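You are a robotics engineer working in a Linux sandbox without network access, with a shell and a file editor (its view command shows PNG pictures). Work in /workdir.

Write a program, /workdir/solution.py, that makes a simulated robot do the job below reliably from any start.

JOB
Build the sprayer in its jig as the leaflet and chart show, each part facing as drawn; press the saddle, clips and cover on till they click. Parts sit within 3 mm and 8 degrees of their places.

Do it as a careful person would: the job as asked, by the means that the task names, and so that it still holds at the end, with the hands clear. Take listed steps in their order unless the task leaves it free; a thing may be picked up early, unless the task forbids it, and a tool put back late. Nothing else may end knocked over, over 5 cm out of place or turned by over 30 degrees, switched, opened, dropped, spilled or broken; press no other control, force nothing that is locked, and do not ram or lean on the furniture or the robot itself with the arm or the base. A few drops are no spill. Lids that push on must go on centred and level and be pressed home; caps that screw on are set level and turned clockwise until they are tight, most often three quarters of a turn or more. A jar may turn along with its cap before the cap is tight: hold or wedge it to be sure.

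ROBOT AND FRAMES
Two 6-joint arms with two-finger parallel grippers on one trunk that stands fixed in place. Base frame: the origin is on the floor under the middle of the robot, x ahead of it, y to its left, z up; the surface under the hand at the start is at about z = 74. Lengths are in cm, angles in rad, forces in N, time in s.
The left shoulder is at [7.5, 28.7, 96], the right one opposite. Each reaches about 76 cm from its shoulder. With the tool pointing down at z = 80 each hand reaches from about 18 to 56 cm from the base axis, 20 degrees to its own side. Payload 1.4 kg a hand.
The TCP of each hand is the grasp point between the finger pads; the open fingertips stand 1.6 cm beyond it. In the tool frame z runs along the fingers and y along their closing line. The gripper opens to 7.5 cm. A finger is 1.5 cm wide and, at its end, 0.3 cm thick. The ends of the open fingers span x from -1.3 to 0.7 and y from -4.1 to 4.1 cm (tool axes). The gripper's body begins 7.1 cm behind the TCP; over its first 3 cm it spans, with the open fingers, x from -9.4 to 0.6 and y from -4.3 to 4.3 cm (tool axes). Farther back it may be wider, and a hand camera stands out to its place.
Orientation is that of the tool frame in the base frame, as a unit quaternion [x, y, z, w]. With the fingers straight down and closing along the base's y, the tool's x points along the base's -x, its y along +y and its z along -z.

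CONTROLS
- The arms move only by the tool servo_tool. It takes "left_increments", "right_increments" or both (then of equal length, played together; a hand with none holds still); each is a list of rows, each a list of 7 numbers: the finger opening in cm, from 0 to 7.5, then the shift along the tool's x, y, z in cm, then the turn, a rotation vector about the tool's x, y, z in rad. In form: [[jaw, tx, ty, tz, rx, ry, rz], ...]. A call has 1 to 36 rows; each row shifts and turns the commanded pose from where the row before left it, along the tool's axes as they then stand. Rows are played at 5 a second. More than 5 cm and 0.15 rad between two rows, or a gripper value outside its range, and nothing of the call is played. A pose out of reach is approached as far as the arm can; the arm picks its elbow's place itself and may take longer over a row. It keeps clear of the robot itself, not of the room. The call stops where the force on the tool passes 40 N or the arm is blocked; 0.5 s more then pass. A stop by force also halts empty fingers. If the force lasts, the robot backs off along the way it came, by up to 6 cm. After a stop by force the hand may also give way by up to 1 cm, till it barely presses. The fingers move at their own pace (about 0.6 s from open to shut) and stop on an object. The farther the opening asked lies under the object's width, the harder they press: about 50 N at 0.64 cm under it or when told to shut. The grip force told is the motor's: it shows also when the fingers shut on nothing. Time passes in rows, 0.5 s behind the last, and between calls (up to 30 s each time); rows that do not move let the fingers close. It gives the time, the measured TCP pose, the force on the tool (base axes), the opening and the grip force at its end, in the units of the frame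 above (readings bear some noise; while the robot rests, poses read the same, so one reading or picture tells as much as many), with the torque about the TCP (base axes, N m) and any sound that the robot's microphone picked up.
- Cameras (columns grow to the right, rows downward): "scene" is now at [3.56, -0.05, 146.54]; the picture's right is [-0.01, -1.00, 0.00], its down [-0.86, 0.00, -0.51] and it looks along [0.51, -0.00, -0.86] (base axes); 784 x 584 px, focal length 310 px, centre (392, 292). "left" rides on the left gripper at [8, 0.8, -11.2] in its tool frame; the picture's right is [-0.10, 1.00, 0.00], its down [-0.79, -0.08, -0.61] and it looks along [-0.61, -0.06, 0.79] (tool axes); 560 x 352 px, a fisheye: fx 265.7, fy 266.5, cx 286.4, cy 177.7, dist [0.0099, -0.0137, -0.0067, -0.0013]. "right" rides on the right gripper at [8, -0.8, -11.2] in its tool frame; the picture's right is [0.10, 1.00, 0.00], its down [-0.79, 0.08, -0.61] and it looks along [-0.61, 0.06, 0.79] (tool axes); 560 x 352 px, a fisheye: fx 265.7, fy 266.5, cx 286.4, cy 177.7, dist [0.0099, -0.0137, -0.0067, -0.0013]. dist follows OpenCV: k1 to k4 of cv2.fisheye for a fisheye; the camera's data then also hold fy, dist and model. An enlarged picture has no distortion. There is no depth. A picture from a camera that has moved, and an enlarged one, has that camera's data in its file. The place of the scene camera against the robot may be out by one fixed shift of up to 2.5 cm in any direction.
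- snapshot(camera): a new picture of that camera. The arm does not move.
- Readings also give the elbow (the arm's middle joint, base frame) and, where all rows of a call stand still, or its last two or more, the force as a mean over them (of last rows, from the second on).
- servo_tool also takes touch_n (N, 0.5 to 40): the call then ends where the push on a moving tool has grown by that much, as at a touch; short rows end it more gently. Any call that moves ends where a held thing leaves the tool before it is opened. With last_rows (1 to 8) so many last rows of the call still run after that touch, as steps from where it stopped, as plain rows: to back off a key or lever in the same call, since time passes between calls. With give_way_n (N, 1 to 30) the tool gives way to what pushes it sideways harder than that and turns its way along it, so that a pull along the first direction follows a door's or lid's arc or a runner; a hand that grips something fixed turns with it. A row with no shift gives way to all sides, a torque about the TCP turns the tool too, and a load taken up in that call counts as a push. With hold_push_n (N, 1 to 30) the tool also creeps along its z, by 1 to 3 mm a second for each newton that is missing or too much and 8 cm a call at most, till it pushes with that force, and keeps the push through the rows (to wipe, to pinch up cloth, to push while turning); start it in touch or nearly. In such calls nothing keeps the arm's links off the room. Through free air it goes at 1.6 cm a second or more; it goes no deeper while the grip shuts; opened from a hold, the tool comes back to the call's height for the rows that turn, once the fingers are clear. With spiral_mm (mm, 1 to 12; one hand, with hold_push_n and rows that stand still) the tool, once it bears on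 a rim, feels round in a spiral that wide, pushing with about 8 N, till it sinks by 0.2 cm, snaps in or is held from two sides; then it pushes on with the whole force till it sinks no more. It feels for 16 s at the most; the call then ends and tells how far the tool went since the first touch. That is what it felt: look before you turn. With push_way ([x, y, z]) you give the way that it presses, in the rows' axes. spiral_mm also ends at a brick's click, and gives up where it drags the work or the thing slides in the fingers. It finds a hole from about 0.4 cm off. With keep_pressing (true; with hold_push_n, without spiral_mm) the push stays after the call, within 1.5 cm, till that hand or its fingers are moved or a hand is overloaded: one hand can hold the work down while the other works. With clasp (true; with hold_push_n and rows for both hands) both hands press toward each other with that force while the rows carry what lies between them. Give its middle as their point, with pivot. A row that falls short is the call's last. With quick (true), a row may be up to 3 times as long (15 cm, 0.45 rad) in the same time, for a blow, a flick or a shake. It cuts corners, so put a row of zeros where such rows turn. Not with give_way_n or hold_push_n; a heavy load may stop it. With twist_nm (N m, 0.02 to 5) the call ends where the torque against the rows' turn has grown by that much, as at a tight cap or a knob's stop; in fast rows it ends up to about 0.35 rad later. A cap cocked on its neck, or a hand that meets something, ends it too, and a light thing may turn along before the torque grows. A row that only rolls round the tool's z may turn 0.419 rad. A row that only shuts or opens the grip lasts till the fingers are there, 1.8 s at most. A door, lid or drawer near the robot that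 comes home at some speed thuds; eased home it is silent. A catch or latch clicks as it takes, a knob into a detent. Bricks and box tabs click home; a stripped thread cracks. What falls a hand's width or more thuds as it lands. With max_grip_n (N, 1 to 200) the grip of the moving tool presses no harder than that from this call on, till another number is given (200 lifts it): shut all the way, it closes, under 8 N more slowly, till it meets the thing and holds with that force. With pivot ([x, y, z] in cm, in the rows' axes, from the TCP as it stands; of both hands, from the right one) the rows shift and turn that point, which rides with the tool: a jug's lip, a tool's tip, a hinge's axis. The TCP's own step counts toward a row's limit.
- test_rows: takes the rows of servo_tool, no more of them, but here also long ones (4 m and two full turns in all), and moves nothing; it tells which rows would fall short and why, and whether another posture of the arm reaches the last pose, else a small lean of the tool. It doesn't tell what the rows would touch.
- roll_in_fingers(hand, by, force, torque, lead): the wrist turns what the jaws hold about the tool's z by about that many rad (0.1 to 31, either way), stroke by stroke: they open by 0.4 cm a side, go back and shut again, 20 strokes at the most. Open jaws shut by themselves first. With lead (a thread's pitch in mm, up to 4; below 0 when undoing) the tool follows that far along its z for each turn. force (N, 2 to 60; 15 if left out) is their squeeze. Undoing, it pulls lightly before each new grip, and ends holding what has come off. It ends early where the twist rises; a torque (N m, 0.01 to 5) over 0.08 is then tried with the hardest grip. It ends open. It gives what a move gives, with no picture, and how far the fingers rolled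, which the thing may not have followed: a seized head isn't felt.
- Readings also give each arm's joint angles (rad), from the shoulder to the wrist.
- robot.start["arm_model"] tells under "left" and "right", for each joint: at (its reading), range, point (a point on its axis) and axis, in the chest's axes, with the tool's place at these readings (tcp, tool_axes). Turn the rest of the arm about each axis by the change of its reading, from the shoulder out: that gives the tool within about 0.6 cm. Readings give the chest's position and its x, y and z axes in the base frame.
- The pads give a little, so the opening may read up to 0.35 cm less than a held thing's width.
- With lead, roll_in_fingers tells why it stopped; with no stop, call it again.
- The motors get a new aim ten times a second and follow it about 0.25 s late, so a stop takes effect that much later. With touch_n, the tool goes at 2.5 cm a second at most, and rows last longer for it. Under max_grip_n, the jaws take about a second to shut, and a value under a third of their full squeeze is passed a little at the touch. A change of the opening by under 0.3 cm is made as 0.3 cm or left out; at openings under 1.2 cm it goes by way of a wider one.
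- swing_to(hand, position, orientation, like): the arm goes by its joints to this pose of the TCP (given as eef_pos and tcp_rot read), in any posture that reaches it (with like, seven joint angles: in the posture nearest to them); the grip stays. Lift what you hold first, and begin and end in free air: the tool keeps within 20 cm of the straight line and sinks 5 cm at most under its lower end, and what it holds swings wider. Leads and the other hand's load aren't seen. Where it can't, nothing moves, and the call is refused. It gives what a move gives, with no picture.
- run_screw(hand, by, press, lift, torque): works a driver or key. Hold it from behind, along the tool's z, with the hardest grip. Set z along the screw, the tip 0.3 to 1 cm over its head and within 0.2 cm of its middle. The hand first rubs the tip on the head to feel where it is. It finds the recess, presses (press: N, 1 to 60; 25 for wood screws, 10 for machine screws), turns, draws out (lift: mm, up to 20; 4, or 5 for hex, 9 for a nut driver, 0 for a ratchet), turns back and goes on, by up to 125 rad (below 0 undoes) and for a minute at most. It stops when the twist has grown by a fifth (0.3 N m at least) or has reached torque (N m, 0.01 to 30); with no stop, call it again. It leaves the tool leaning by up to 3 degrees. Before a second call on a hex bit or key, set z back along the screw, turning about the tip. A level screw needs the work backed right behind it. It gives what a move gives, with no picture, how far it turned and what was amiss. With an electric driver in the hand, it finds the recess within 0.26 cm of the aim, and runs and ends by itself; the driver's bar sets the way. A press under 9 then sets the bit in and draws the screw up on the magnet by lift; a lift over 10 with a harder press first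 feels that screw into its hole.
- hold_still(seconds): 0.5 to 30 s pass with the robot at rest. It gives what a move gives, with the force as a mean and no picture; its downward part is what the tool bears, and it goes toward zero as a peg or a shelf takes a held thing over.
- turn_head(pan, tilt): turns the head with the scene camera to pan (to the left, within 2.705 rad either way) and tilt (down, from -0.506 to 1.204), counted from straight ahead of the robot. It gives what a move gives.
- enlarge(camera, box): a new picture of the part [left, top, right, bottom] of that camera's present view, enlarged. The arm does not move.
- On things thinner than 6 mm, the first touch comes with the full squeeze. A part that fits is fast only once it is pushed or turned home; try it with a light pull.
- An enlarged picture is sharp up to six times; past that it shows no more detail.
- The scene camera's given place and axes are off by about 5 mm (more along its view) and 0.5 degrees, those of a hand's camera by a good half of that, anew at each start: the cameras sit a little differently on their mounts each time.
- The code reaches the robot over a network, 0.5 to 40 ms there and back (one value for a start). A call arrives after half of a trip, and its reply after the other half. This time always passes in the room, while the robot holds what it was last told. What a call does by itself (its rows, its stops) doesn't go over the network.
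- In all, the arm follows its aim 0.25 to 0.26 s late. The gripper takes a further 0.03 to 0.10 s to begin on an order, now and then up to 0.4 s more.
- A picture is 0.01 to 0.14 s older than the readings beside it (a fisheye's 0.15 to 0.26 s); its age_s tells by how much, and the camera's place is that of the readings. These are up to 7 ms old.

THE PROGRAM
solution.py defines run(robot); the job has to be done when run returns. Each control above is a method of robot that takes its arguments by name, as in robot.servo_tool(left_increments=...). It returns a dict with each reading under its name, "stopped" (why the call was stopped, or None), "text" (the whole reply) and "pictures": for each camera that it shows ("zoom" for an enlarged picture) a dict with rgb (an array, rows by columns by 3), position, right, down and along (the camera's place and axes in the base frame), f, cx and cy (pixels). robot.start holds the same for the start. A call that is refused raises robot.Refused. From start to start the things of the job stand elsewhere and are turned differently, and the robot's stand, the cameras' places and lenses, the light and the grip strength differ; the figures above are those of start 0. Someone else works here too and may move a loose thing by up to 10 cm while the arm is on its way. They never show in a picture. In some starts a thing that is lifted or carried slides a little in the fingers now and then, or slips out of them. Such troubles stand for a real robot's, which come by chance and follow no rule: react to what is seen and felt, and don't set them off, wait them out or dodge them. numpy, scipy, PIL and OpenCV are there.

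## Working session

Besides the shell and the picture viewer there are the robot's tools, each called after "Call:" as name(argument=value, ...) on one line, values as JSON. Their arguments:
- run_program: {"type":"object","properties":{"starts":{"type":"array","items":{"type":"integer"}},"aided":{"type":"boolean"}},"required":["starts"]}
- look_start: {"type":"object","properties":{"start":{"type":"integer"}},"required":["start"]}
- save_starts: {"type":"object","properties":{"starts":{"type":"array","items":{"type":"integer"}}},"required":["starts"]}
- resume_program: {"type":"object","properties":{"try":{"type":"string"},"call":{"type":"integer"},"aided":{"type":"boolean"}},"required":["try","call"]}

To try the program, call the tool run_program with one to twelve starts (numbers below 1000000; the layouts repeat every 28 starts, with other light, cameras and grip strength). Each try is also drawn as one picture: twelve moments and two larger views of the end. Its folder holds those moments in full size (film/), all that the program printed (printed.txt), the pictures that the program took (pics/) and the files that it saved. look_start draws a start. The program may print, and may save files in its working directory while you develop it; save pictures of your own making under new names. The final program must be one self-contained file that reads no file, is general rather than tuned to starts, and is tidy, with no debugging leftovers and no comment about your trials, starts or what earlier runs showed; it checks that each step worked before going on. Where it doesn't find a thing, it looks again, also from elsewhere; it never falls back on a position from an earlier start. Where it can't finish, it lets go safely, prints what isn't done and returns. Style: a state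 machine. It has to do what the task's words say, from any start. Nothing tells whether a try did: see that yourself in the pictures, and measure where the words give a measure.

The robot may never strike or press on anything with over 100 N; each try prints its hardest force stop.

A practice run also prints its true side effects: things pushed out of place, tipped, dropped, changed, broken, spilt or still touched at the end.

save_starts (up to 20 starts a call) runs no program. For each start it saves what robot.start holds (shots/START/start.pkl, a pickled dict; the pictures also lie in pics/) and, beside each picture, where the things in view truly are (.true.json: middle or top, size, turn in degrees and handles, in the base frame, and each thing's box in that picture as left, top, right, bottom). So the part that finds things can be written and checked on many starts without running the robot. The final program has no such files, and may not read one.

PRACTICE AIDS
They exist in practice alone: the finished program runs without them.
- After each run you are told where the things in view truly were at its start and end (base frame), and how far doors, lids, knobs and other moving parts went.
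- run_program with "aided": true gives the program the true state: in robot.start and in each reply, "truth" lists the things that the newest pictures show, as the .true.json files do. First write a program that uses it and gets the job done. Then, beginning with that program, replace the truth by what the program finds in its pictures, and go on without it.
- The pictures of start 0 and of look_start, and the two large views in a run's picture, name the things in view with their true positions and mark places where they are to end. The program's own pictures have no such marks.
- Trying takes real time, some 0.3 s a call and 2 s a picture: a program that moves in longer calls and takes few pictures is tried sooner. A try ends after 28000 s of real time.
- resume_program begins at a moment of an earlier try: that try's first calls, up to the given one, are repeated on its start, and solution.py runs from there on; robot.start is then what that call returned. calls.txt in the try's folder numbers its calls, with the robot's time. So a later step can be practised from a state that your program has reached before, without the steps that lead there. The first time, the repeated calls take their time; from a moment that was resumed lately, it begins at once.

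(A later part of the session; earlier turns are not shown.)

```bash
cd /workdir; cat src/h_plan.py
```

```text
# ---------------------------------------------------------------- ways to hold a part

Grips = namedtuple('Grips', 'T width cost')
TIP, WIDE_OPEN = FINGER[0, 0], 7.5
FINGER_CORNERS = np.array([(x, share * outer, z, share) for z, back, front, _, outer in FINGER[:4]
                           for x in (back, front) for share in (0, 1)])


def patch_points(patches):
    grids = [np.meshgrid(*(np.linspace(lo, hi, 1 + round((hi - lo) / 0.14)) for lo, hi in patch)) for patch in patches]
    return np.vstack([np.stack(grid, -1).reshape(-1, 2) for grid in grids])


@functools.cache
def skin_points(solid):
    """Points along all edges of a solid."""
    step = 0.5 if solid.radius > 8 else 0.25
    counts = 2 + (np.linalg.norm(solid.edges[:, 1] - solid.edges[:, 0], axis=1) / step).astype(int)
    points = np.vstack([np.linspace(a, b, n) for (a, b), n in zip(solid.edges, counts)])
    return points[np.unique(np.rint(1.5 * points / step), axis=0, return_index=True)[1]]


def under_finger(x, z, grow):
    """Whether points lie within a finger's outline, grown by so much."""
    return (z < TIP + grow) & (x < finger_at(z, 2) + grow) & (x > finger_at(z, 1) - 1.3 * grow)


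def finger_places(kind, face, own, weight, width):
    """Good places (x, z, cost) of the TCP on a face; all points are given along the tool's axes."""
    step = 0.8 if kind.large else 0.35
    sideways = np.arange(math.floor(face[:, 0].min() / step), face[:, 0].max() / step + 1.5) * step
    depths = np.arange(face[:, 2].min() + 0.26, min(face[:, 2].max() + 0.8, face[:, 2].min() + 5.5), 0.2) - TIP
    x0, z0 = (a.reshape(-1, 1) for a in np.meshgrid(sideways, depths))
    x, z = face[:, 0] - x0, face[:, 2] - z0
    touch, sure = under_finger(x, z, 0) & (z > -1), under_finger(x, z, -0.22) & (z > -1)
    count = np.maximum(touch.sum(1), 1)
    middle = touch @ face[:, ::2] / count[:, None]
    size = np.sqrt(np.maximum(touch @ (face[:, ::2] ** 2).sum(1) / count - (middle ** 2).sum(1), 1e-4))
    lever = np.linalg.norm(middle - weight[::2], axis=1)
    cost = (0.35 / size + 1.2 * (1 - sure.sum(1) / count) ** 2 + 0.25 * np.abs(middle[:, 1] - z0[:, 0] - 1.0)
            + (0.12 * (lever + abs(weight[1])) if kind.large else 0.5 * lever))
    cost += 0.6 * (width < 0.3) * np.maximum(0, 2.2 - x.max(1))
    rows = np.flatnonzero((sure.sum(1) > 1) & (size > 0.17))
    aside = np.abs(own[:, 1]) - width / 2
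    near = (aside > 0.03) & (aside < 3.2)
    x, z = own[near, 0] - x0[rows], own[near, 2] - z0[rows]
    beside = aside[near] < finger_at(z, 4) + 0.55
    cost[rows] += 1.0 * (under_finger(x, z, 0.5) & beside).any(1)
    rows = rows[~(under_finger(x, z, 0.28) & beside).any(1)]
    rows = rows[np.argsort(cost[rows])]
    rows = rows[cost[rows] < cost[rows].min(initial=9) + 1.6]
    return [(x0[k, 0], z0[k, 0], cost[k]) for depth in depths for k in rows[z0[rows, 0] == depth][:4]]


@functools.cache
def grips_of(kind):
    """Tool poses in the part's frame that hold it, their widths, and a cost that is low for firm ones."""
    found = []
    for pad, flip, pitch in itertools.product(kind.pads, (1, -1), np.arange(48) * np.pi / 24):
        u, v = np.delete(np.eye(3), pad.axis, 0)
        y, z = flip * np.eye(3)[pad.axis], math.cos(pitch) * u + math.sin(pitch) * v
        if kind.large and z[2] > -0.6:
            continue
        rot, width = np.c_[np.cross(y, z), y, z], pad.span[1] - pad.span[0]
        centre = np.eye(3)[pad.axis] * sum(pad.span) / 2
        points = patch_points(pad.patches) @ [u, v] + centre, skin_points(kind.body), kind.weight_at
        by_edges = kind.thin and width > 1
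        for x, depth, cost in finger_places(kind, *((p - centre) @ rot for p in points), width):
            found.append((pose(rot, centre + rot @ (x, 0, depth)), width, cost + 2.5 * by_edges))
    return Grips(*map(np.array, zip(*found)))


def finger_cloud(width, spare, points=FINGER_POINTS):
    """Points over the room that both fingers need to open from a width by so much a side."""
    y = width / 2 + points[:, 1] + spare * points[:, 3]
    return np.vstack([np.c_[points[:, 0], way * y, points[:, 2]] for way in (-1, 1)])


def crowding(relief, points, levels):
    """For each set of points: infinite where the first margin isn't kept, else a cost for the others."""
    cost = np.where(relief.sunk(points, levels[0][0]) > -levels[0][1], np.inf, 0)
    rows = np.flatnonzero(cost == 0)
    for margin, weight in levels[1:]:
        cost[rows] += weight * np.clip(relief.sunk(points[rows], margin) / margin + 1, 0, 1)
    return cost


def in_chunks(rows):
    return np.array_split(rows, 1 + len(rows) // 1000)


def posture_cost(side, tools, relief):
    """How awkward tool poses are for an arm: its reach, its joints' ends, its camera's view, room for its body."""
    q, slack = inverse(side, tools)
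    margin = np.minimum(q - JOINT_LO, JOINT_HI - (0, 0, 0, 0.12, 0, 0) - q).min(-1)
    camera_height = tools[:, 2, :3] @ camera_mount(side)[:3, 3]
    cost = (np.where((slack > 0.7) & (margin > 0.09), 0, np.inf) + 0.45 * np.maximum(0, 3.2 - slack) ** 2
            + 12 * np.maximum(0, 0.35 - margin) ** 2 + 1.5 * (1 + tools[:, 2, 2]) + 3 * tools[:, 2, 1] ** 2
            + 0.2 * np.maximum(0, 6.5 - camera_height) + 0.06 * np.maximum(0, -side * tools[:, 1, 3] - 8))
    for rows in in_chunks(np.flatnonzero(np.isfinite(cost))):
        cost[rows] += crowding(relief, apply(tools[rows], BODY_POINTS[side]), [(0.5, 0.4), (1.5, 1.2)])
    return cost


def finger_cost(tools, widths, spare, relief, points=FINGER_POINTS):
    """How crowded the fingers are in these tool poses."""
    cost = np.zeros(len(tools))
    for width in np.unique(widths):
        rows = np.flatnonzero(widths == width)
        cost[rows] = crowding(relief, apply(tools[rows], finger_cloud(width, spare, FINGER_CORNERS[:8])), [(0, 0.05)])
        for chunk in in_chunks(rows[cost[rows] == 0]):
            cloud = apply(tools[chunk], finger_cloud(width, spare, points))
            cost[chunk] = crowding(relief, cloud, [(0, 0.05), (0.2, 2.0), (0.5, 0.6)])
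    return cost


# ---------------------------------------------------------------- planning a part's way to its seat

Move = namedtuple('Move', 'side grip width target stop cost rough', defaults=[False])
ARMS = (1, -1)
PICK_SPARE, RELEASE_SPARE, PRESS_GAP = 0.4, 0.22, 0.45
REGRIP_COST, GOOD_ENOUGH = 3.0, 7.0
LEAN = 10 * DEG


def least(values, groups, count):
    """The least of the values in each numbered group, along the last axis."""
    out = np.full(values.shape[:-1] + (count,), np.inf)
    for row, source in zip(out.reshape(-1, count), values.reshape(len(out.reshape(-1, count)), -1)):
        np.minimum.at(row, groups, source)
    return out


class Place:
    """Poses of a part that would all do, each at an extra cost, and the wanted grips that come from above."""

    def __init__(self, kind, poses, extras=0.0, wanted=True):
        grips, ups = grips_of(kind), poses[:, 2, :3].T
        fit = (grips.T[:, :3, 2] @ ups < -0.55) & (np.abs(grips.T[:, :3, 1] @ ups) < 0.72)
        self.grip, self.variant = np.nonzero(fit & np.reshape(wanted, (-1, 1)))
        self.poses, self.count = poses, len(grips.T)
        self.tools, self.widths = poses[self.variant] @ grips.T[self.grip], grips.width[self.grip]
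        self.entries = np.tile(np.broadcast_to(extras, len(poses))[self.variant], (2, 1))

    def rate(self, relief, spare):
        """The cost of holding the part here, by arm and grip."""
        self.entries += [posture_cost(side, self.tools, relief) for side in ARMS]
        rows = np.flatnonzero(np.isfinite(self.entries).any(0))
        self.entries[:, rows] += finger_cost(self.tools[rows], self.widths[rows], spare, relief)
        return least(self.entries, self.grip, self.count)

    def pose_for(self, arm, grip):
        rows = np.flatnonzero(self.grip == grip)
        return self.poses[self.variant[rows[self.entries[arm, rows].argmin()]]]


class Stand(Place):
    """A way to lie on a level surface, to be tried quickly at many stations; like grips are tried as one."""

    def __init__(self, kind, poses, extras, spare):
        super().__init__(kind, poses, extras)
        self.extras = extras
        room = finger_cost(shifted(self.tools, TABLE_Z * EZ), self.widths, spare, Relief(), FINGER_CORNERS)
        rows = np.flatnonzero(np.isfinite(room))
        self.grip, self.own = self.grip[rows], self.entries[0, rows] + room[rows]
        looks = np.rint(np.c_[self.tools[rows, :3, 1] * 9, self.tools[rows, :3, 2] * 12, self.tools[rows, :2, 3] / 3])
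        _, first, self.group = np.unique(looks, axis=0, return_index=True, return_inverse=True)
        self.tools, self.group = self.tools[rows[first]], self.group.ravel()
        self.variant = self.widths = self.entries = None

    def postures(self, arm, groups, stations, relief):
        tools = (stations[:, None] @ self.tools[groups]).reshape(-1, 4, 4)
        return posture_cost(ARMS[arm], tools, relief).reshape(len(stations), len(groups))

    def by_station(self, grip_costs, stations, relief):
        """The least cost at each station, given what each arm and grip costs elsewhere."""
        best = np.full(len(stations), np.inf)
        for arm, costs in enumerate(least(self.own + grip_costs[:, self.grip], self.group, len(self.tools))):
            groups = np.flatnonzero(np.isfinite(costs))
            groups = groups[np.argsort(costs[groups])[:200]]
            best = np.minimum(best, (self.postures(arm, groups, stations, relief) + costs[groups]).min(1, initial=np.inf))
        return best

    def by_grip(self, station_costs, stations, relief):
        """The least cost of each arm and grip, given what each station costs afterwards."""
        rows = np.argsort(station_costs)[:80]
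        groups = np.arange(len(self.tools))
        costs = np.array([(self.postures(arm, groups, stations[rows], relief) + station_costs[rows, None]).min(0, initial=np.inf)
                          for arm in (0, 1)])
        return least(self.own + costs[:, self.group], self.grip, self.count)


@functools.lru_cache(2)
def stands_of(kind):
    """For each steady way to lie: how the part may be put down so, and how taken up."""
    stands = []
    for lie in kind.lies:
        rest = kind.lying(lie)
        corners, weight = apply(rest, kind.solid.corners), apply(rest, kind.weight_at)
        foot = cv2.convexHull(corners[corners[:, 2] < 0.03, :2].astype(np.float32))
        footing = cv2.pointPolygonTest(foot, tuple(weight[:2].tolist()), True) / weight[2]
        rolls = kind.round_axis is not None and abs(lie[2, kind.round_axis]) < 0.5
        if footing > 0.25 or rolls or kind.large:
            leans = [np.eye(3)] + [spin(axis, way * 0.2) for axis in (0, 1) for way in (-1, 1)
                                   if footing > 0.5 and kind.round_axis is None and not kind.large]
            put = np.concatenate([kind.lying(lean @ lie) @ kind.twins for lean in leans])
            extras = np.repeat([0.0] + [1.2] * (len(leans) - 1), len(kind.twins)) + 1.0 * (footing < 0.4 and not rolls)
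            stands.append((Stand(kind, put, extras, PICK_SPARE), Stand(kind, rest @ kind.twins, 0.0, PICK_SPARE)))
    return [(put, take) for put, take in stands if len(put.tools) and len(take.tools)]


def stations_for(kind, bench, relief, parking):
    """Frames on free level spots, turned every way; for parking, away from the jig."""
    step = 4.0 if kind.large else 1.0
    spots = np.stack(np.meshgrid(np.arange(24, 62, step), np.arange(-50, 50, step), TABLE_Z), -1).reshape(-1, 3)
    turns = pose(rz(np.arange(24) * np.pi / 12))
    if kind.large:
        stations = (pose(at=spots)[:, None] @ turns).reshape(-1, 4, 4)
        feet = apply(stations, skin_points(kind.solid)[::12])
        free = (relief.under(feet, 1.5).max(1) < TABLE_Z + 0.1) & (bench.on_table(feet).min(1) > 1)
        return stations[free][::1 + free.sum() // 400]
    radius = round(kind.reach + 1.2, 1)
    spots[:, 2] = relief.under(spots, radius)
    free = (spots[:, 2] - relief.under(spots, -radius) < 0.1) & (spots[:, 2] < TABLE_Z + 1.1)
    free &= bench.on_table(spots) > radius + 1.5
    if parking:
        free &= (np.abs(apply(inv(bench.jig), spots)[:, :2]) > (11.3 + radius, 13.1 + radius)).any(1)
    spots = spots[free]
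    merit = (sum(2.0 * (relief.under(spots, radius + more) < spots[:, 2] + 1.1) for more in (1.5, 3.0))
             - 0.12 * np.abs(spots[:, 0] - 38) - 0.04 * np.abs(spots[:, 1]))
    chosen = []
    for spot in spots[np.argsort(-merit)]:
        if len(chosen) < 10 and all(norm(spot - other) > 8 for other in chosen):
            chosen.append(spot)
    return (pose(at=np.reshape(chosen, (-1, 1, 3))) @ turns).reshape(-1, 4, 4)


def seat_place(part, bench):
    """Where the hand may let go of a part: in its seat, or a little above it."""
    kind, seat = part.kind, bench.seat(part)
    rises = [0.0] if kind.large else [0.0, 0.15, 0.3, 0.45, 0.6][:5 if kind is JET else 4 if kind.snaps else 3]
    poses = np.concatenate([shifted(seat, rise * EZ) @ kind.twins for rise in rises])
    return Place(kind, poses, np.repeat(5 * np.array(rises), len(kind.twins)))


def leaning_poses(kind, jig):
    """Poses in which a board leans with one end on a block of the jig, facing either way."""
    poses, height = [], kind.body.hi[2]
    for (_, face, way, span), facing in itertools.product(BLOCKS[:2], (0, np.pi)):
        gap = 0.1 + (min(BLOCK_HEIGHT, 2 * height) - height) * LEAN
        rot = rx(way * LEAN) @ rz(facing + np.pi / 2 * (kind is CHARGER))
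        poses.append(jig @ pose(rot, (span[0] + 0.8 - kind.body.hi.max(), face + way * (BLOCK_THICKNESS + gap), height)))
    return poses


def plan_move(part, bench, start, before=(), aside=False):
    """The next move of a part toward its seat, by way of free spots if need be; None if there is none.

    start is what it costs to take the part, by arm and grip. With aside, the part is not seated by this move.
    With before, these parts are to be built in first, and the part only gets out of their way.
    """
    kind, grips = part.kind, grips_of(part.kind)
    now = bench.relief([part])
    later = bench.relief([part, *before], before) if before else now
    if not np.isfinite(start).any():
        return None

    def cheapest(place, costs, stop):
        arm, grip = np.unravel_index((start + costs).argmin(), start.shape)
        total = start[arm, grip] + costs[arm, grip]
        if np.isfinite(total):
            return [Move(ARMS[arm], grips.T[grip], grips.width[grip], place.pose_for(arm, grip), stop, total)]
        return []

    seat = seat_place(part, bench)
    onward = direct = seat.rate(later, RELEASE_SPARE) + 3.0 * (kind.thin & (grips.width > 1))
    moves = [] if before or aside else cheapest(seat, onward, 'seat')
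    if moves and moves[0].cost < GOOD_ENOUGH:
        return moves[0]
    for T in leaning_poses(kind, bench.jig) if kind.thin and not before else ():
        block = Place(kind, T[None])
        holding = block.rate(now, PICK_SPARE)
        costs = holding + (holding + grips.cost + direct).min() + REGRIP_COST
        moves += cheapest(block, costs, 'block')
        onward = np.minimum(onward, costs)
    both = bench.relief([part], before) if before else now
    stations = stations_for(kind, bench, both, bool(before))
    for _ in range(3 if len(stations) and not (kind.thin and aside) else 0):
        onward = onward + grips.cost + REGRIP_COST
        ahead = [(put, take, take.by_station(onward, stations, later)) for put, take in stands_of(kind)]
        ahead = [entry for entry in ahead if np.isfinite(entry[2]).any()]
        trials = []
        for put, take, rest in ahead:
            rows = np.flatnonzero(np.isfinite(rest))
            totals = put.by_station(start, stations[rows], now) + rest[rows]
            trials += [(total, stations[k], put, take) for total, k in zip(totals, rows) if np.isfinite(total)]
        tried = []
        for total, station, put, take in sorted(trials, key=lambda trial: trial[0]):
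            if len(tried) > 11 or total > min([move.cost for move in moves], default=np.inf) - 0.3:
                break
            if sum(norm(station[:3, 3] - other[:3, 3]) < 1 for other in tried) < 3:
                tried.append(station)
                leaving = Place(kind, station @ take.poses, wanted=np.isfinite(onward).any(0))
                arriving = Place(kind, station @ put.poses, put.extras, np.isfinite(start).any(0))
                rest = (leaving.rate(later, PICK_SPARE) + onward).min()
                moves += cheapest(arriving, arriving.rate(now, PICK_SPARE) + rest, 'table')
        if moves or not ahead:
            break
        onward = np.min([put.by_grip(rest, stations, later) for put, _, rest in ahead], 0)
    return min(moves, key=lambda move: move.cost, default=None)


def unlike(A, B):
    """How far poses are from others, with a radian counted as 2 cm."""
    change = inv(A) @ B
    angle = np.arccos(np.clip((np.trace(change[..., :3, :3], axis1=-2, axis2=-1) - 1) / 2, -1, 1))
    return np.linalg.norm(change[..., :3, 3], axis=-1) + 2 * angle


def grip_gaps(kind, grip):
    """How unlike this grip each known one is, for each twin of the part."""
    return unlike(grips_of(kind).T, (kind.twins @ grip)[:, None])


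def pick_costs(part, relief):
    """The ways to take a loose part where it lies, and their cost by arm and grip."""
    source = Place(part.kind, part.T @ part.kind.twins)
    return source, source.rate(relief, PICK_SPARE) + grips_of(part.kind).cost


def must_move_early(part, bench, before):
    """Whether a part lies where the shell is to go, or will be hard to get at once those before it are built in."""
    room = Relief([(SHELL.solid, bench.seat(bench.shell))])
    if (room.under(apply(part.T, part.solid.corners), 2.5) > TABLE_Z + 0.1).any():
        return True
    if room.under(part.T[:3, 3], 16) < TABLE_Z + 0.1:
        return False
    later = pick_costs(part, bench.relief([part, *before], before))[1].min()
    return later > 5 and later >= pick_costs(part, bench.relief([part]))[1].min() + 1.5


def plan_fetch(part, bench, before):
    """A move that takes a part across its middle, however it is turned, and sets it down on a free spot."""
    kind, relief = part.kind, bench.relief([part])
    corners = apply(part.T, kind.body.corners)
    foot = np.r_[part.middle()[:2], corners[:, 2].min()]
    heights = np.arange(0.1, max(0.15, np.ptp(corners[:, 2]) - 0.5), 0.15)
    yaw, tilt, height = (a.ravel() for a in np.meshgrid(np.arange(48) * np.pi / 24, np.arange(-21, 58, 3) * DEG, heights))
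    rots = rz(yaw) @ ry(-tilt) @ DOWN
    tips = rots @ (FINGER[0, 1], 0, TIP)
    tips[:, 2] = np.minimum(tips[:, 2], rots[:, 2] @ (FINGER[0, 2], 0, TIP))
    spans = (corners - foot) @ rots[:, :, 1].T
    widths = np.round(np.ptp(spans, axis=0) + 0.2, 1)
    tools = pose(rots, foot + height[:, None] * EZ - tips + rots[:, :, 1] * (spans.max(0) + spans.min(0))[:, None] / 2)
    axis = np.abs(part.T[2, :3]).argmin() if kind.round_axis is None else kind.round_axis
    skew = np.arcsin(np.abs(rots[:, :, 1] @ part.T[:3, axis]).clip(0, 1))
    own = (8 * np.minimum(skew, np.pi / 2 - skew) ** 2 + 1.5 * height + np.where(widths < WIDE_OPEN - 0.3, 0, np.inf)
           + finger_cost(tools, widths, PICK_SPARE, relief))
    stations = stations_for(kind, bench, bench.relief([part], before), True)
    targets, moves = stations @ shifted(part.T, -foot), []
    for side in ARMS if len(stations) else ():
        costs = own + posture_cost(side, tools, relief)
        for other, grip in part.failures:
            costs += 2.0 * (other == side) * np.clip(1.5 - unlike(tools, part.T @ grip), 0, 1)
        for k in np.argsort(costs)[:min(12, np.isfinite(costs).sum())]:
            grip = inv(part.T) @ tools[k]
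            there = (posture_cost(side, targets @ grip, relief) + np.linspace(0, 2, len(targets))
                     + finger_cost(targets @ grip, widths[[k] * len(targets)], PICK_SPARE, relief))
            moves.append(Move(side, grip, widths[k], targets[there.argmin()], 'table', costs[k] + there.min(), True))
    return min((move for move in moves if np.isfinite(move.cost)), key=lambda move: move.cost, default=None)


def plan_pick(part, bench, before):
    """The pose in which a loose part is taken and its next move; grips like those that failed are avoided."""
    kind, grips = part.kind, grips_of(part.kind)
    source, start = pick_costs(part, bench.relief([part]))
    for side, grip in part.failures:
        start[ARMS.index(side)] += 2.0 * np.clip(1.5 - grip_gaps(kind, grip).min(0), 0, 1)
    move = plan_move(part, bench, start, before)
    if move is None:
        return part.T, None if kind.large else plan_fetch(part, bench, before)
    return source.pose_for(ARMS.index(move.side), np.abs(grips.T - move.grip).sum((1, 2)).argmin()), move


def plan_put_down(part, bench, side, grip):
    """A move that lays aside a part that is already held, and the twin of the part that it is meant for."""
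    gaps = grip_gaps(part.kind, grip)
    start = np.full((2, gaps.shape[1]), np.inf)
    start[ARMS.index(side)] = np.where(gaps.min(0) < gaps.min() + 0.6, 10 * gaps.min(0), np.inf)
    move = plan_move(part, bench, start, aside=True)
    return move and part.kind.nearest_twin(inv(grip), inv(move.grip)), move


# ---------------------------------------------------------------- postures for looking and pressing

def tool_turns(side, point):
    """Many ways to turn a hand that works at a point, with its fingers more or less down."""
    heading = math.atan2(*(point - shoulder(side))[1::-1])
    tilt, roll, yaw = (a.ravel() * DEG for a in np.meshgrid(np.arange(-30, 61, 5), (-20, 0, 20), np.arange(-105, 106, 15)))
    return rz(heading) @ ry(-tilt) @ rx(roll) @ rz(yaw) @ DOWN


def plan_view(point, relief, distance, sides, earlier=(), facing=np.zeros(3)):
    """An arm and a pose from which its camera looks freely down at a point.

    The line of sight is unlike the earlier ones, and shows a face that has the normal facing.
    """
    options = []
    for side in sides:
        rots, mount = tool_turns(side, point), camera_mount(side)
        rays = rots @ mount[:3, :3] @ unit((0, -0.2, 1))
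        eyes = point - distance * rays
        tools = pose(rots, eyes - rots @ mount[:3, 3])
        line = point - rays[:, None] * np.arange(1.5, 9, 0.3)[:, None]
        cost = posture_cost(side, tools, relief) + 5 * rays[:, 2] + 4 * np.clip(relief.sunk(line, 0.3) + 0.5, 0, 1.5)
        cost += crowding(relief, apply(tools, finger_cloud(4, 0, FINGER_CORNERS)), [(1.2, 1.5)])
        cost += sum(7 * np.clip(1 - np.linalg.norm(rays - ray, axis=1) / 0.9, 0, 1) for ray in earlier)
        cost -= 6 * np.minimum(np.abs(rays @ facing), 0.6)
        options.append((cost.min() + 1.5 * (side != sides[0]), side, tools[cost.argmin()]))
    cost, side, tool = min(options, key=lambda option: option[0])
    return (side, tool) if np.isfinite(cost) else None


def plan_press(point, relief, across, tried):
    """An arm and a pose in which its fingertips stand on a point and pressing twists its wrist least.

    Tips that bear on both sides of the point, in the direction across, are preferred, and so are poses unlike those tried.
    """
    options, tips = [], finger_cloud(PRESS_GAP, 0, FINGER_CORNERS[:4])
    yaw, tilt = (a.ravel() * DEG for a in np.meshgrid(np.arange(0, 360, 15), np.arange(-30, 46, 5)))
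    for side in ARMS:
        rots = np.concatenate([tool_turns(side, point), rz(yaw) @ ry(-tilt) @ DOWN])
        corners = tips @ np.swapaxes(rots, 1, 2)
        bearing = np.exp(-(corners[..., 2:] - corners[..., 2:].min(1, keepdims=True)) / 0.08)
        bearing /= bearing.sum(1, keepdims=True)
        offsets = (corners * bearing).sum(1)
        stance = np.sqrt((((corners - offsets[:, None]) @ across) ** 2 * bearing[..., 0]).sum(1))
        offsets[:, 2] = corners[..., 2].min(1)
        tools = pose(rots, point - offsets)
        _, joints, axes = chain(side, inverse(side, tools)[0])
        levers = np.linalg.norm(np.cross(axes, point - joints)[:, 3:, 2], axis=1)
        cost = (posture_cost(side, tools, relief) + 0.25 * levers - 10 * np.minimum(stance, 0.35)
                + finger_cost(shifted(tools, 0.3 * EZ), np.full(len(tools), PRESS_GAP), 0, relief))
        for hand, tool in tried:
            cost += 4 * (hand == side) * np.exp(-((tools - tool)[:, :3] ** 2).sum((1, 2)) / 1.5)
        options.append((cost.min(), side, tools[cost.argmin()]))
    cost, side, tool = min(options, key=lambda option: option[0])
    return (side, tool) if np.isfinite(cost) else None
```

```bash
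cd /workdir; cat src/e_models.py
```

```text
# ---------------------------------------------------------------- shapes of the things
# Frame of the sprayer: x from the handle to the barrel, y from the jet to the motor,
# z up from the shell's rim. Each part's own frame has these axes when it is seated.

TABLE_Z = 74.0
PLATE = 1.0
SHELL_IN_JIG = (0.02, 0.04, 2.95)
BARREL = 6.0
HANDLE_POSTS = [(2.0, 8.3), (2.0, 0.9), (-8.14, 8.31), (-8.14, 1.3)]
BARREL_POSTS = [(8.15, 10.0), (3.85, 10.0), (7.965, 1.2), (8.05, -9.8), (3.94, -9.8)]


def rounded(x, y, radius, grow=0.0):
    """Outline of a rectangle with round corners, grown on every side."""
    corners = [(x[1] - radius, y[1] - radius), (x[0] + radius, y[1] - radius),
               (x[0] + radius, y[0] + radius), (x[1] - radius, y[0] + radius)]
    angles = (np.arange(4)[:, None] + np.arange(5) / 4) * np.pi / 2
    return (np.array(corners)[:, None] + (radius + grow) * np.stack([np.cos(angles), np.sin(angles)], -1)
            ).reshape(-1, 2)


def handle_outline(grow=0.0, back=2.99):
    return rounded((-9.25, back), (0.19, 9.31), 1.36, grow)


def window_outline(grow=0.0):
    return rounded((-7.23, 1.29), (1.70, 5.70), 0.89, grow)


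def loft(loops, paint, sharp=True):
    """A closed band whose cross sections run through the loops, given as (outline, level)."""
    sections = np.stack([ring(outline, 2, level) for outline, level in loops], 1)
    return [Piece(a, b, paint, sharp=sharp) for a, b in zip(sections, np.roll(sections, -1, 0))]


def chamfered(axis, face, way, thick, span, floor, top, chamfer, paint):
    """A wall that faces against way along the axis, with a lead-in at its top."""
    profile = [(face, floor), (face + way * thick, floor), (face + way * thick, top),
               (face + way * chamfer, top), (face, top - chamfer)]
    return prism(profile, 1 - axis, *span, paint)


def guides(axis, middle, half, thick, span, floor, top):
    return [chamfered(axis, middle + way * half, way, thick, span, floor, top, 0.15, 'grey') for way in (-1, 1)]


def cradle(axis, place, half, bed, ribs, floor, top=-0.05):
    """Ribs across the axis and two end stops round a part with these half sizes."""
    thin = half[axis] < 0.5
    pieces = guides(1 - axis, place[1 - axis], half[1 - axis], 0.21,
                    about(place[axis], min(0.6, half[axis] + 0.21)), floor, -0.4)
    for rib in ribs:
        spans = [about(place[axis], half[axis]), about(rib, 0.205)]
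        pieces += guides(axis, place[axis], half[axis], 0.21 if thin else 0.3, spans[1], floor, top)
        pieces.append(box(spans[axis], spans[1 - axis], (floor, bed), 'grey'))
    return pieces


def ledges(axis, place, reach, bed, floor, top):
    """The two pockets that take the legs of a clip whose width lies along the axis."""
    pieces = []
    for way in (-1, 1):
        spans = [about(place[axis], 0.657), sorted(place[1 - axis] + way * np.array(reach))]
        pieces += guides(axis, place[axis], 0.657, 0.25, spans[1], floor, top)
        pieces.append(box(spans[axis], spans[1 - axis], (floor, bed), 'grey'))
    return pieces


SEATS = {'water pump': (BARREL, 2.053, 0.14), 'pump motor': (BARREL, 6.706, 0.04),
         'inlet valve': (BARREL, -5.994, 0.29), 'inline filter': (BARREL, -2.294, 0.045),
         'brass jet': (BARREL, -9.551, 0.047), 'lamp board': (BARREL, -7.947, 0.05),
         'trigger switch': (2.143, 4.003, 0.27), 'battery cell': (-3.276, 7.509, 0.25),
         'charging board': (-8.09, 4.702, 0.0), 'control board': (-3.022, 0.768, 0.0),
         'far cell clip': (-1.77, 7.509, 0.6), 'near cell clip': (-4.778, 7.509, 0.6),
         'motor saddle': (BARREL, 6.706, 0.64), 'vented cover': (0, 0, 0)}


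def shell_solid():
    deep, floor = -2.3, -1.64
    pieces = [rod(1.42, 0, 2.13, 2.89, 'grey', (-6.02, 0.05), bevel=0.1),
              prism(circle(0.3, (-6.02, 0.05), 8), 0, 1.6, 2.13, 'grey', sharp=False)]
    for way in (-1, 1):
        end = [(3.25, 0), (8.75, 0), (8.5, -1.2), (7.2, -2.2), (4.8, -2.2), (3.5, -1.2)]
        pieces += [box(sorted(BARREL + way * np.array([2.75, 3.05])), (-11.1, 11.1), (-0.5, 0), 'grey'),
                   box(sorted(BARREL + way * np.array([3.05, 3.25])), (-0.24, 9.38), (-0.5, 0), 'grey'),
                   prism(end, 1, *sorted((way * 10.7, way * 11.1)), 'grey')]
    for a in np.arange(8) * np.pi / 8:
        section = [(BARREL + r * math.cos(t), -0.45 - (r - 1.0) * math.sin(t))
                   for r, t in ((2.75, a), (3.05, a), (3.05, a + np.pi / 8), (2.75, a + np.pi / 8))]
        pieces.append(prism(section, 1, -11.1, 11.1, 'grey', sharp=False))
    for outer, inner, low in ((handle_outline(), handle_outline(-0.31), floor),
                              (window_outline(0.31), window_outline(), -1.95)):
        pieces += loft([(outer, low), (outer, 0), (inner, 0), (inner, low)], 'grey')
    pieces += loft([(handle_outline(-0.2), -1.95), (handle_outline(), floor), (window_outline(0.1), floor),
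                    (window_outline(0.1), -1.95)], 'grey', sharp=False)
    for outside, inside, way in ((0.19, 0.5, 1), (9.31, 9.0, -1)):
        pieces += [box((1.4, 2.9), sorted((outside, inside)), (floor, 0), 'grey'),
                   prism([(2.9, inside), (1.9, inside), (2.9, inside + way)], 2, floor, 0, 'grey', sharp=False)]
    for posts, top in ((BARREL_POSTS, 1.165), (HANDLE_POSTS, 1.05)):
        pieces += [rod(0.265, 2, -1.5, top, 'grey', at, sides=12) for at in posts]
    pieces += cradle(0, SEATS['pump motor'], (1.387, 2.136), -1.31, (8.307, 5.104), deep)
    pieces += cradle(0, SEATS['water pump'], (1.336, 1.784), -1.16, (3.252, 1.851), deep)
    pieces += cradle(0, SEATS['inline filter'], (0.935, 1.63), -0.855, (-1.196, -3.39), deep)
    pieces += cradle(0, SEATS['inlet valve'], (0.937, 1.136), -0.76, (-5.243, -6.746), deep)
    pieces += cradle(0, SEATS['brass jet'], (0.835, 0.836), -0.753, (-9.149,), deep)
    pieces += cradle(1, SEATS['lamp board'], (1.738, 0.113), -1.55, (4.546, 7.454), deep)
    pieces += cradle(1, SEATS['battery cell'], (3.294, 0.938), -0.653, (-0.368, -6.184), floor, top=0.26)
    pieces += cradle(0, SEATS['trigger switch'], (0.354, 1.435), -0.75, (5.0, 3.0), floor)
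    pieces += cradle(1, SEATS['control board'], (3.548, 0.113), -1.3, (0.187, -6.231), floor)
    pieces += cradle(0, SEATS['charging board'], (0.113, 2.04), -1.3, (6.41, 3.0), floor)
    for name in ('far cell clip', 'near cell clip'):
        pieces += ledges(0, SEATS[name], (0.956, 1.416), -0.25, floor, 0.15)
    return Solid(pieces + ledges(1, SEATS['motor saddle'], (1.416, 1.877), -0.36, deep, 0.05))


def cover_solid():
    pieces = []
    for radius, top, span in ((3.05, 2.53, (-11.1, 11.1)), (3.25, 2.75, (-0.24, 9.38))):
        dome = [(BARREL + radius * math.cos(a), 0.7 + (top - 0.7) * math.sin(a)) for a in np.linspace(0, np.pi, 17)]
        pieces.append(prism([(BARREL + radius, 0)] + dome + [(BARREL - radius, 0)], 1, *span, 'white'))
    edge = [(0, 0)] + [(0.26 * (1 - math.cos(a)), 1.68 + 0.26 * math.sin(a)) for a in np.linspace(0, np.pi / 2, 4)]
    pieces += loft([(handle_outline(-inset, 4.5), z) for inset, z in edge]
                   + [(window_outline(inset), z) for inset, z in edge[::-1]], 'white')
    return Solid(pieces + [rod(0.32, 2, 1.93, 1.944, 'any', at, sides=12) for at in HANDLE_POSTS])


# The jig's blocks: the axis they face along, their inner face, the way outward, and their span.
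BLOCKS = [(1, 9.426, 1, (-5.01, -1.5)), (1, 0.156, -1, (-5.01, -1.5)), (0, -9.293, -1, (3.03, 6.55)),
          (0, 9.348, 1, (5.04, 8.05)), (0, 9.237, 1, (-10.28, -8.05)), (0, 2.823, -1, (-10.28, -8.05))]
BLOCK_THICKNESS, BLOCK_HEIGHT = 1.25, 2.82


def jig_solid():
    pads = [((-8.84, -7.63), (1.02, 8.57), 1.0), ((4.83, 7.25), (8.05, 9.06), 0.38),
            ((4.83, 7.25), (0.51, 2.53), 0.28), ((4.83, 7.25), (-9.57, -8.56), 0.38)]
    return Solid([box((-11.25, 11.25), (-13.1, 13.1), (-PLATE, 0), 'grey', bevel=0.1)]
                 + [chamfered(axis, face, way, BLOCK_THICKNESS, span, 0, BLOCK_HEIGHT, 0.4, 'blue')
                    for axis, face, way, span in BLOCKS]
                 + [box(x, y, (0, height), 'blue') for x, y, height in pads])


def kitting_board(rails, slots):
    """A board with pairs of rails, as (axis, place, half gap, half length, height), and slots."""
    for axis, place, reach in slots:
        for way in (-1, 1):
            rails = rails + [(axis, np.add(place, way * reach * np.eye(2)[1 - axis]), 0.11, 0.25, 1.1)]
    pieces = [box((-5.5, 5.5), (-12.5, 12.5), (-0.8, 0), 'grey', bevel=0.08)]
    for axis, place, gap, length, height in rails:
        for way in (-1, 1):
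            spans = [sorted(place[axis] + way * np.array([gap, gap + 0.25])), about(place[1 - axis], length)]
            pieces.append(box(spans[axis], spans[1 - axis], (0, height), 'grey'))
    return Solid(pieces)


def arch(axis, outer, inner, half_height, paint):
    """A clip or saddle whose legs stand apart along the axis and thicken toward the feet."""
    bar, top = half_height - 0.25, inner + 0.25
    legs = [[(way * top, bar), (way * outer, -half_height), (way * (inner + 0.12), -half_height),
             (way * inner, 0.2 - half_height), (way * inner, bar)] for way in (-1, 1)]
    return ([prism(rectangle((-top, top), (bar, half_height)), 1 - axis, -0.595, 0.595, paint, 0.05)]
            + [prism(leg, 1 - axis, -0.595, 0.595, paint) for leg in legs])


def banded(radius, axis, levels, paints):
    return [rod(radius, axis, lo, hi, paint, bevel=0.06 * (lo == levels[0] or hi == levels[-1]))
            for lo, hi, paint in zip(levels, levels[1:], paints)]


Pad = namedtuple('Pad', 'axis span patches')


def pad(axis, half_width, *patches):
    """Two opposite faces that the fingers may hold, with their patches in the other two coordinates."""
    return Pad(axis, (-half_width, half_width), patches)


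class Kind:
    """What is known of a sort of part: its shape, where to hold it, its symmetry and how it can lie."""

    def __init__(self, pieces, paint, pads, entry, round_axis=None, two_way=False, snaps=False,
                 weight_at=(0, 0, 0), press_at=(), solid_pieces=0):
        self.solid = pieces if isinstance(pieces, Solid) else Solid(pieces)
        self.paint, self.pads, self.entry = PAINT[paint], pads, entry
        self.round_axis, self.snaps = round_axis, snaps
        self.weight_at = np.array(weight_at, float)
        self.press_at = press_at or [(0, 0, self.solid.hi[2])]
        self.reach = np.linalg.norm(self.solid.corners, axis=1).max()
        self.large, self.thin = bool(self.reach > 8), bool(min(self.solid.hi - self.solid.lo) < 0.55)
        self.flat_axis = np.argmin(self.solid.hi - self.solid.lo)
        self.body = Solid(pieces[:solid_pieces]) if solid_pieces else self.solid
        rolls = np.eye(3)[None] if round_axis is None else spin(round_axis, np.arange(24) * np.pi / 12)
        self.twins = pose(np.concatenate([rolls, rolls @ rz(np.pi)]) if two_way else rolls)
        downs = []
        for down in (-EZ,) if self.large else (-EZ, EZ, -EX, EX, -EY, EY):
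            if not any((self.twins[:, :3, :3] @ down @ other > 0.99).any() for other in downs):
                downs.append(down)
        self.lies = [aligning(down, -EZ) for down in downs]

    def lying(self, rot, at=(0, 0, 0)):
        """The pose with this turn in which the part's lowest corner is as high as the point."""
        return pose(rot, at - EZ * (self.solid.corners @ rot[2]).min())

    @functools.cache
    def ways_to_lie(self):
        """All poses on a level surface that look different, in steps of 15 degrees."""
        poses = []
        for lie, yaw in itertools.product(self.lies, np.arange(24) * np.pi / 12):
            T = self.lying(rz(yaw) @ lie)
            looks = (T @ self.twins)[:, :3, :3]
            if all((looks * other[:3, :3]).sum((1, 2)).max() < 2.99 for other in poses):
                poses.append(T)
        return poses

    def nearest_twin(self, T, other):
        """The pose that looks like T and is turned least from the other."""
        twins = T @ self.twins
        T = twins[(twins[:, :3, :3] * other[:3, :3]).sum((1, 2)).argmax()]
        if self.round_axis is None:
            return T
        axis = self.round_axis
        return pose(aligning(other[:3, axis], T[:3, axis]) @ other[:3, :3], T[:3, 3])

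    def apart(self, T, other):
        """Distance and angle between two poses of the part."""
        T = self.nearest_twin(T, other)
        return norm(T[:3, 3] - other[:3, 3]), norm(rotvec(T @ inv(other)))

    def levelled(self, T):
        """The nearest pose in which the part lies on a face, and the angle to it."""
        if self.round_axis is None:
            ups = np.vstack([T[:3, :3].T, -T[:3, :3].T])
        else:
            axis = T[:3, self.round_axis]
            ups = unit([axis, -axis, EZ - axis * axis[2]])
        up = ups[ups[:, 2].argmax()]
        return pose(aligning(up, EZ) @ T[:3, :3], T[:3, 3]), angle_between(up, EZ)


def square(u, v):
    return (-u, u), (-v, v)


def arch_pads(axis, outer, inner, half_height):
    top = inner + 0.25
    legs = [(sorted((way * inner, way * (top + outer) / 2)), (-half_height, half_height)) for way in (-1, 1)]
    return [pad(axis, outer, ((-0.6, 0.6), (-half_height, half_height - 0.2))),
            pad(1 - axis, 0.6, ((-top, top), (half_height - 0.25, half_height)), *legs)]


def handle_pads(z):
    return [Pad(1, (0.19, 1.70), [((-6.3, 0.4), z)]), Pad(1, (5.70, 9.31), [((-6.3, 0.4), z)]),
            Pad(0, (-9.25, -7.23), [((2.6, 4.8), z)])]


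PUMP = Kind([box((-1.29, 1.29), (-0.78, 1.75), (-1.3, 1.3), 'black', bevel=0.15),
             box((-1.29, 1.29), (-1.75, -0.78), (-1.3, 1.3), 'cream', bevel=0.15),
             rod(0.3, 1, -2.29, -1.75, 'cream', (0, -0.11), bevel=0.04, sides=16),
             box((-0.19, 0.19), (0.465, 1.465), (1.3, 1.305), 'white'),
             prism([(-0.64, 0.465), (0.64, 0.465), (0, -0.4)], 2, 1.3, 1.305, 'white')],
            'black', [pad(1, 1.75, square(1.15, 1.15)), pad(0, 1.3, square(1.6, 1.15)),
                      pad(2, 1.3, square(1.15, 1.6))], entry=1.11)
MOTOR = Kind(banded(1.35, 1, (-2.1, 1.46, 2.1), ('silver', 'red'))
             + [rod(0.35, 1, -2.77, -2.1, 'brass', bevel=0.04, sides=16)],
             'red', [pad(0, 1.35, square(2.0, 0)), pad(1, 2.1, square(1.2, 0.5), square(0.5, 1.2), square(0.9, 0.9))],
             entry=0.91, round_axis=1)
VALVE = Kind([box((-0.9, 0.9), (-1.1, 1.1), (-1.05, 1.05), 'green', bevel=0.13),
              rod(0.35, 0, -2.42, -0.9, 'green', (0, -0.05), bevel=0.05, sides=16)],
             'green', [pad(1, 1.1, square(0.8, 0.95)), pad(0, 0.9, square(1.0, 0.95)), pad(2, 1.05, square(0.8, 1.0))],
             entry=0.71)
FILTER = Kind(banded(0.9, 1, (-1.6, -1.41, -1.11, 1.11, 1.41, 1.6), ('orange', 'white') * 2 + ('orange',)),
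              'orange', [pad(0, 0.9, square(1.5, 0)), pad(1, 1.6, square(0.8, 0.3), square(0.3, 0.8), square(0.6, 0.6))],
              entry=0.45, round_axis=1, two_way=True)
JET = Kind([rod(0.8, 1, -0.8, 0.8, 'brass', bevel=0.11), prism(circle(0.79), 1, -0.805, 0.805, 'olive', sharp=False),
            Piece(ring(circle(0.42, sides=16), 1, -0.8), ring(circle(0.2, sides=16), 1, -1.1), 'black')],
           'brass', [pad(0, 0.8, square(0.75, 0)), Pad(1, (-1.1, 0.8), [square(0.2, 0.2)])], entry=0.36, round_axis=1)
LAMP = Kind([box((-1.7, 1.7), (-0.08, 0.08), (-1.6, 1.6), 'navy')]
            + [box(about(0.8 * math.cos(a), 0.18), (-0.28, -0.08), about(1.09 * math.sin(a), 0.18), 'cream', bevel=0.02)
               for a in np.arange(6) * np.pi / 3],
            'navy', [pad(1, 0.08, square(1.7, 1.6)), pad(0, 1.7, square(0, 1.6))], entry=1.5, solid_pieces=1)
SWITCH = Kind([box((-0.31, 0.31), (-1.4, 1.4), (-1.02, 1.02), 'black', bevel=0.06),
               box((-0.21, 0.21), (-0.3, 0.3), (1.02, 1.28), 'red', bevel=0.05)],
              'black', [pad(0, 0.31, square(1.35, 1.0)), pad(1, 1.4, square(0.25, 1.0))], entry=0.71, two_way=True)
CELL = Kind(banded(0.9, 0, (-3.25, 2.0, 3.13, 3.25), ('purple', 'red', 'purple'))
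            + [prism(circle(0.78, sides=12), 0, -3.255, 3.255, 'any', sharp=False)],
            'purple', [pad(1, 0.9, square(3.1, 0)), pad(0, 3.25, square(0.8, 0.3), square(0.3, 0.8), square(0.6, 0.6))],
            entry=0.3, round_axis=0)
CHARGER = Kind([box((-0.08, 0.08), (-2, 2), (-1.3, 1.3), 'red'),
                box((-0.39, -0.08), (-0.45, 0.45), (0.02, 0.77), 'silver', bevel=0.03),
                box((-0.22, -0.08), (0.81, 1.2), (0.28, 0.74), 'black')],
               'red', [pad(0, 0.08, square(2.0, 1.3)), pad(1, 2.0, square(0, 1.3))], entry=1.25)
CONTROL = Kind([box((-3.5, 3.5), (-0.08, 0.08), (-1.3, 1.3), 'green'),
                box((0.61, 1.81), (0.08, 0.3), (-0.16, 0.86), 'black', bevel=0.02),
                box((-1.36, -0.67), (0.08, 0.34), (-0.12, 0.52), 'silver', bevel=0.03),
                box((-2.38, -1.88), (0.08, 0.355), (-0.15, 0.49), 'cream', bevel=0.02)],
               'green', [pad(1, 0.08, square(3.5, 1.3)), pad(0, 3.5, square(0, 1.3))], entry=1.25)
CLIP = Kind(arch(1, 1.36, 0.945, 0.84, 'teal'), 'teal', arch_pads(1, 1.36, 0.945, 0.84),
            entry=0.4, two_way=True, snaps=True, weight_at=(0, 0, 0.2))
SADDLE = Kind(arch(0, 1.81, 1.4, 1.01, 'yellow'), 'yellow', arch_pads(0, 1.81, 1.4, 1.01),
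              entry=0.41, two_way=True, snaps=True, weight_at=(0, 0, 0.3))
ARCHES = CLIP, SADDLE
SHELL = Kind(shell_solid(), 'grey', handle_pads((-1.6, 0)), entry=2.1, weight_at=(3.0, 1.7, -1.0))
COVER = Kind(cover_solid(), 'white', handle_pads((0, 1.68)), entry=1.17, snaps=True, weight_at=(3.0, 1.7, 1.3),
             press_at=[(2.0, 1.0, 1.94), (BARREL, -6.0, 2.53), (BARREL, 6.0, 2.75), (-8.2, 4.0, 1.94)])

LEAFLET = [('lower shell', SHELL), ('water pump', PUMP), ('pump motor', MOTOR), ('inlet valve', VALVE),
           ('inline filter', FILTER), ('brass jet', JET), ('lamp board', LAMP), ('trigger switch', SWITCH),
           ('battery cell', CELL), ('charging board', CHARGER), ('control board', CONTROL),
           ('far cell clip', CLIP), ('near cell clip', CLIP), ('motor saddle', SADDLE), ('vented cover', COVER)]

TABLE = Solid([box((-100, 200), (-200, 200), (TABLE_Z - 4, TABLE_Z), 'table', sharp=False)])
JIG = jig_solid()
KITTING_BOARDS = {
    1: kitting_board([(0, (2.6, 8.05), 1.12, 1.45, 0.5), (0, (2.6, -8.5), 0.82, 1.1, 0.4),
                      (0, (-2.6, -3.0), 0.75, 0.56, 0.4)], [(1, (-2.6, 2.5), 1.45)]),
    -1: kitting_board([(1, (0, 9.8), 0.82, 2.3, 0.4), (0, (2.6, -8.5), 0.38, 1.0, 0.8)],
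                      [(1, (0, 4.6), 3.2), (0, (2.6, -1.5), 1.7)])}
SLOTS = {LAMP: (1, (-2.6, 2.5, 1.6)), CONTROL: (-1, (0, 4.6, 1.3)), CHARGER: (-1, (2.6, -1.5, 1.3))}

# ---------------------------------------------------------------- shape of a hand, in the tool's frame

# Cross sections of a finger: z, back and front edge in x, inner and outer face from the jaw line.
FINGER = np.array([(1.58, -0.58, 0.56, 0.0, 0.23), (-1.2, -3.1, 0.58, 0.03, 0.68), (-3.6, -5.35, 0.6, 0.12, 1.62),
                   (-4.5, -6.5, 0.6, 0.15, 2.0), (-5.3, -9.4, 0.6, 0.2, 2.3), (-7.1, -9.4, 0.6, 0.2, 2.5)])


def finger_at(z, column):
    return np.interp(z, FINGER[::-1, 0], FINGER[::-1, column])


def hand_solid(gap):
    pieces = []
    for way in (-1, 1):
        rings = [[(x, way * (gap / 2 + y), z) for x, y in rectangle((back, front), (inner, outer))]
                 for z, back, front, inner, outer in FINGER]
        pieces += [Piece(a, b, 'hand', bevel=0.06, sharp=a[0][2] > -2) for a, b in zip(rings, rings[1:])]
    return Solid(pieces + [box((-9.4, 0.7), (-4.6, 4.6), (-10, -6.7), 'hand', sharp=False)])


def camera_mount(side):
    right, along = unit([-0.098 * side, 0.995, 0]), unit([-0.609, -0.06 * side, 0.791])
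    return pose(np.stack([right, np.cross(along, right), along], 1), (8, 0.8 * side, -11.18))


def finger_points():
    """Points over the front part of one finger: x, y from the jaw line, z, and y as a share of its thickness."""
    points = []
    for z in np.r_[np.arange(1.6, 0, -0.15), np.arange(0, -4.6, -0.35)]:
        back, front, outer = finger_at(z, 1) - 0.03, finger_at(z, 2) + 0.04, finger_at(z, 4) + 0.04
        across = np.linspace(back, front, 2 + int((front - back) / (0.15 if z > 1.5 else 0.45 if z > -1 else 0.9)))
        points += [(x, outer, z, 1) for x in across]
        points += [(x, share * outer, z, share) for x in (across if z > 1.5 else (back, front))
                   for share in ((0, 0.25, 0.5, 0.75) if z > 1.5 else (0, 0.35, 0.7) if z > 0 else (0, 0.5))]
    return np.array(points)


def body_points(side):
    """Points round the gripper's body, the wrist and the camera."""
    palm = [(x, y, z) for x in np.linspace(-9.4, 0.6, 5) for y in np.linspace(-4.5, 4.5, 5) for z in (-7.0, -9.5)
            if z > -8 or abs(y) > 4 or x in (-9.4, 0.6)]
    heels = [(x, y, z) for x, z in ((-9.4, -5.3), (-7.5, -4.8)) for y in np.linspace(-3.5, 3.5, 5)]
    wrist = [(x, y, z) for z, radius in ((-13, 3.2), (-18, 5.0), (-23, 5.0)) for x, y in circle(radius, (-4.4, 0), 6)]
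    cube = apply(camera_mount(side), list(itertools.product((-1.4, 1.4), (-1.4, 1.4), (-2.9, 0))))
    return np.vstack([palm, heels, wrist, cube, [(x, 0.4 * side, -12.5) for x in (2, 5)]])


FINGER_POINTS = finger_points()
BODY_POINTS = {side: body_points(side) for side in (1, -1)}
```

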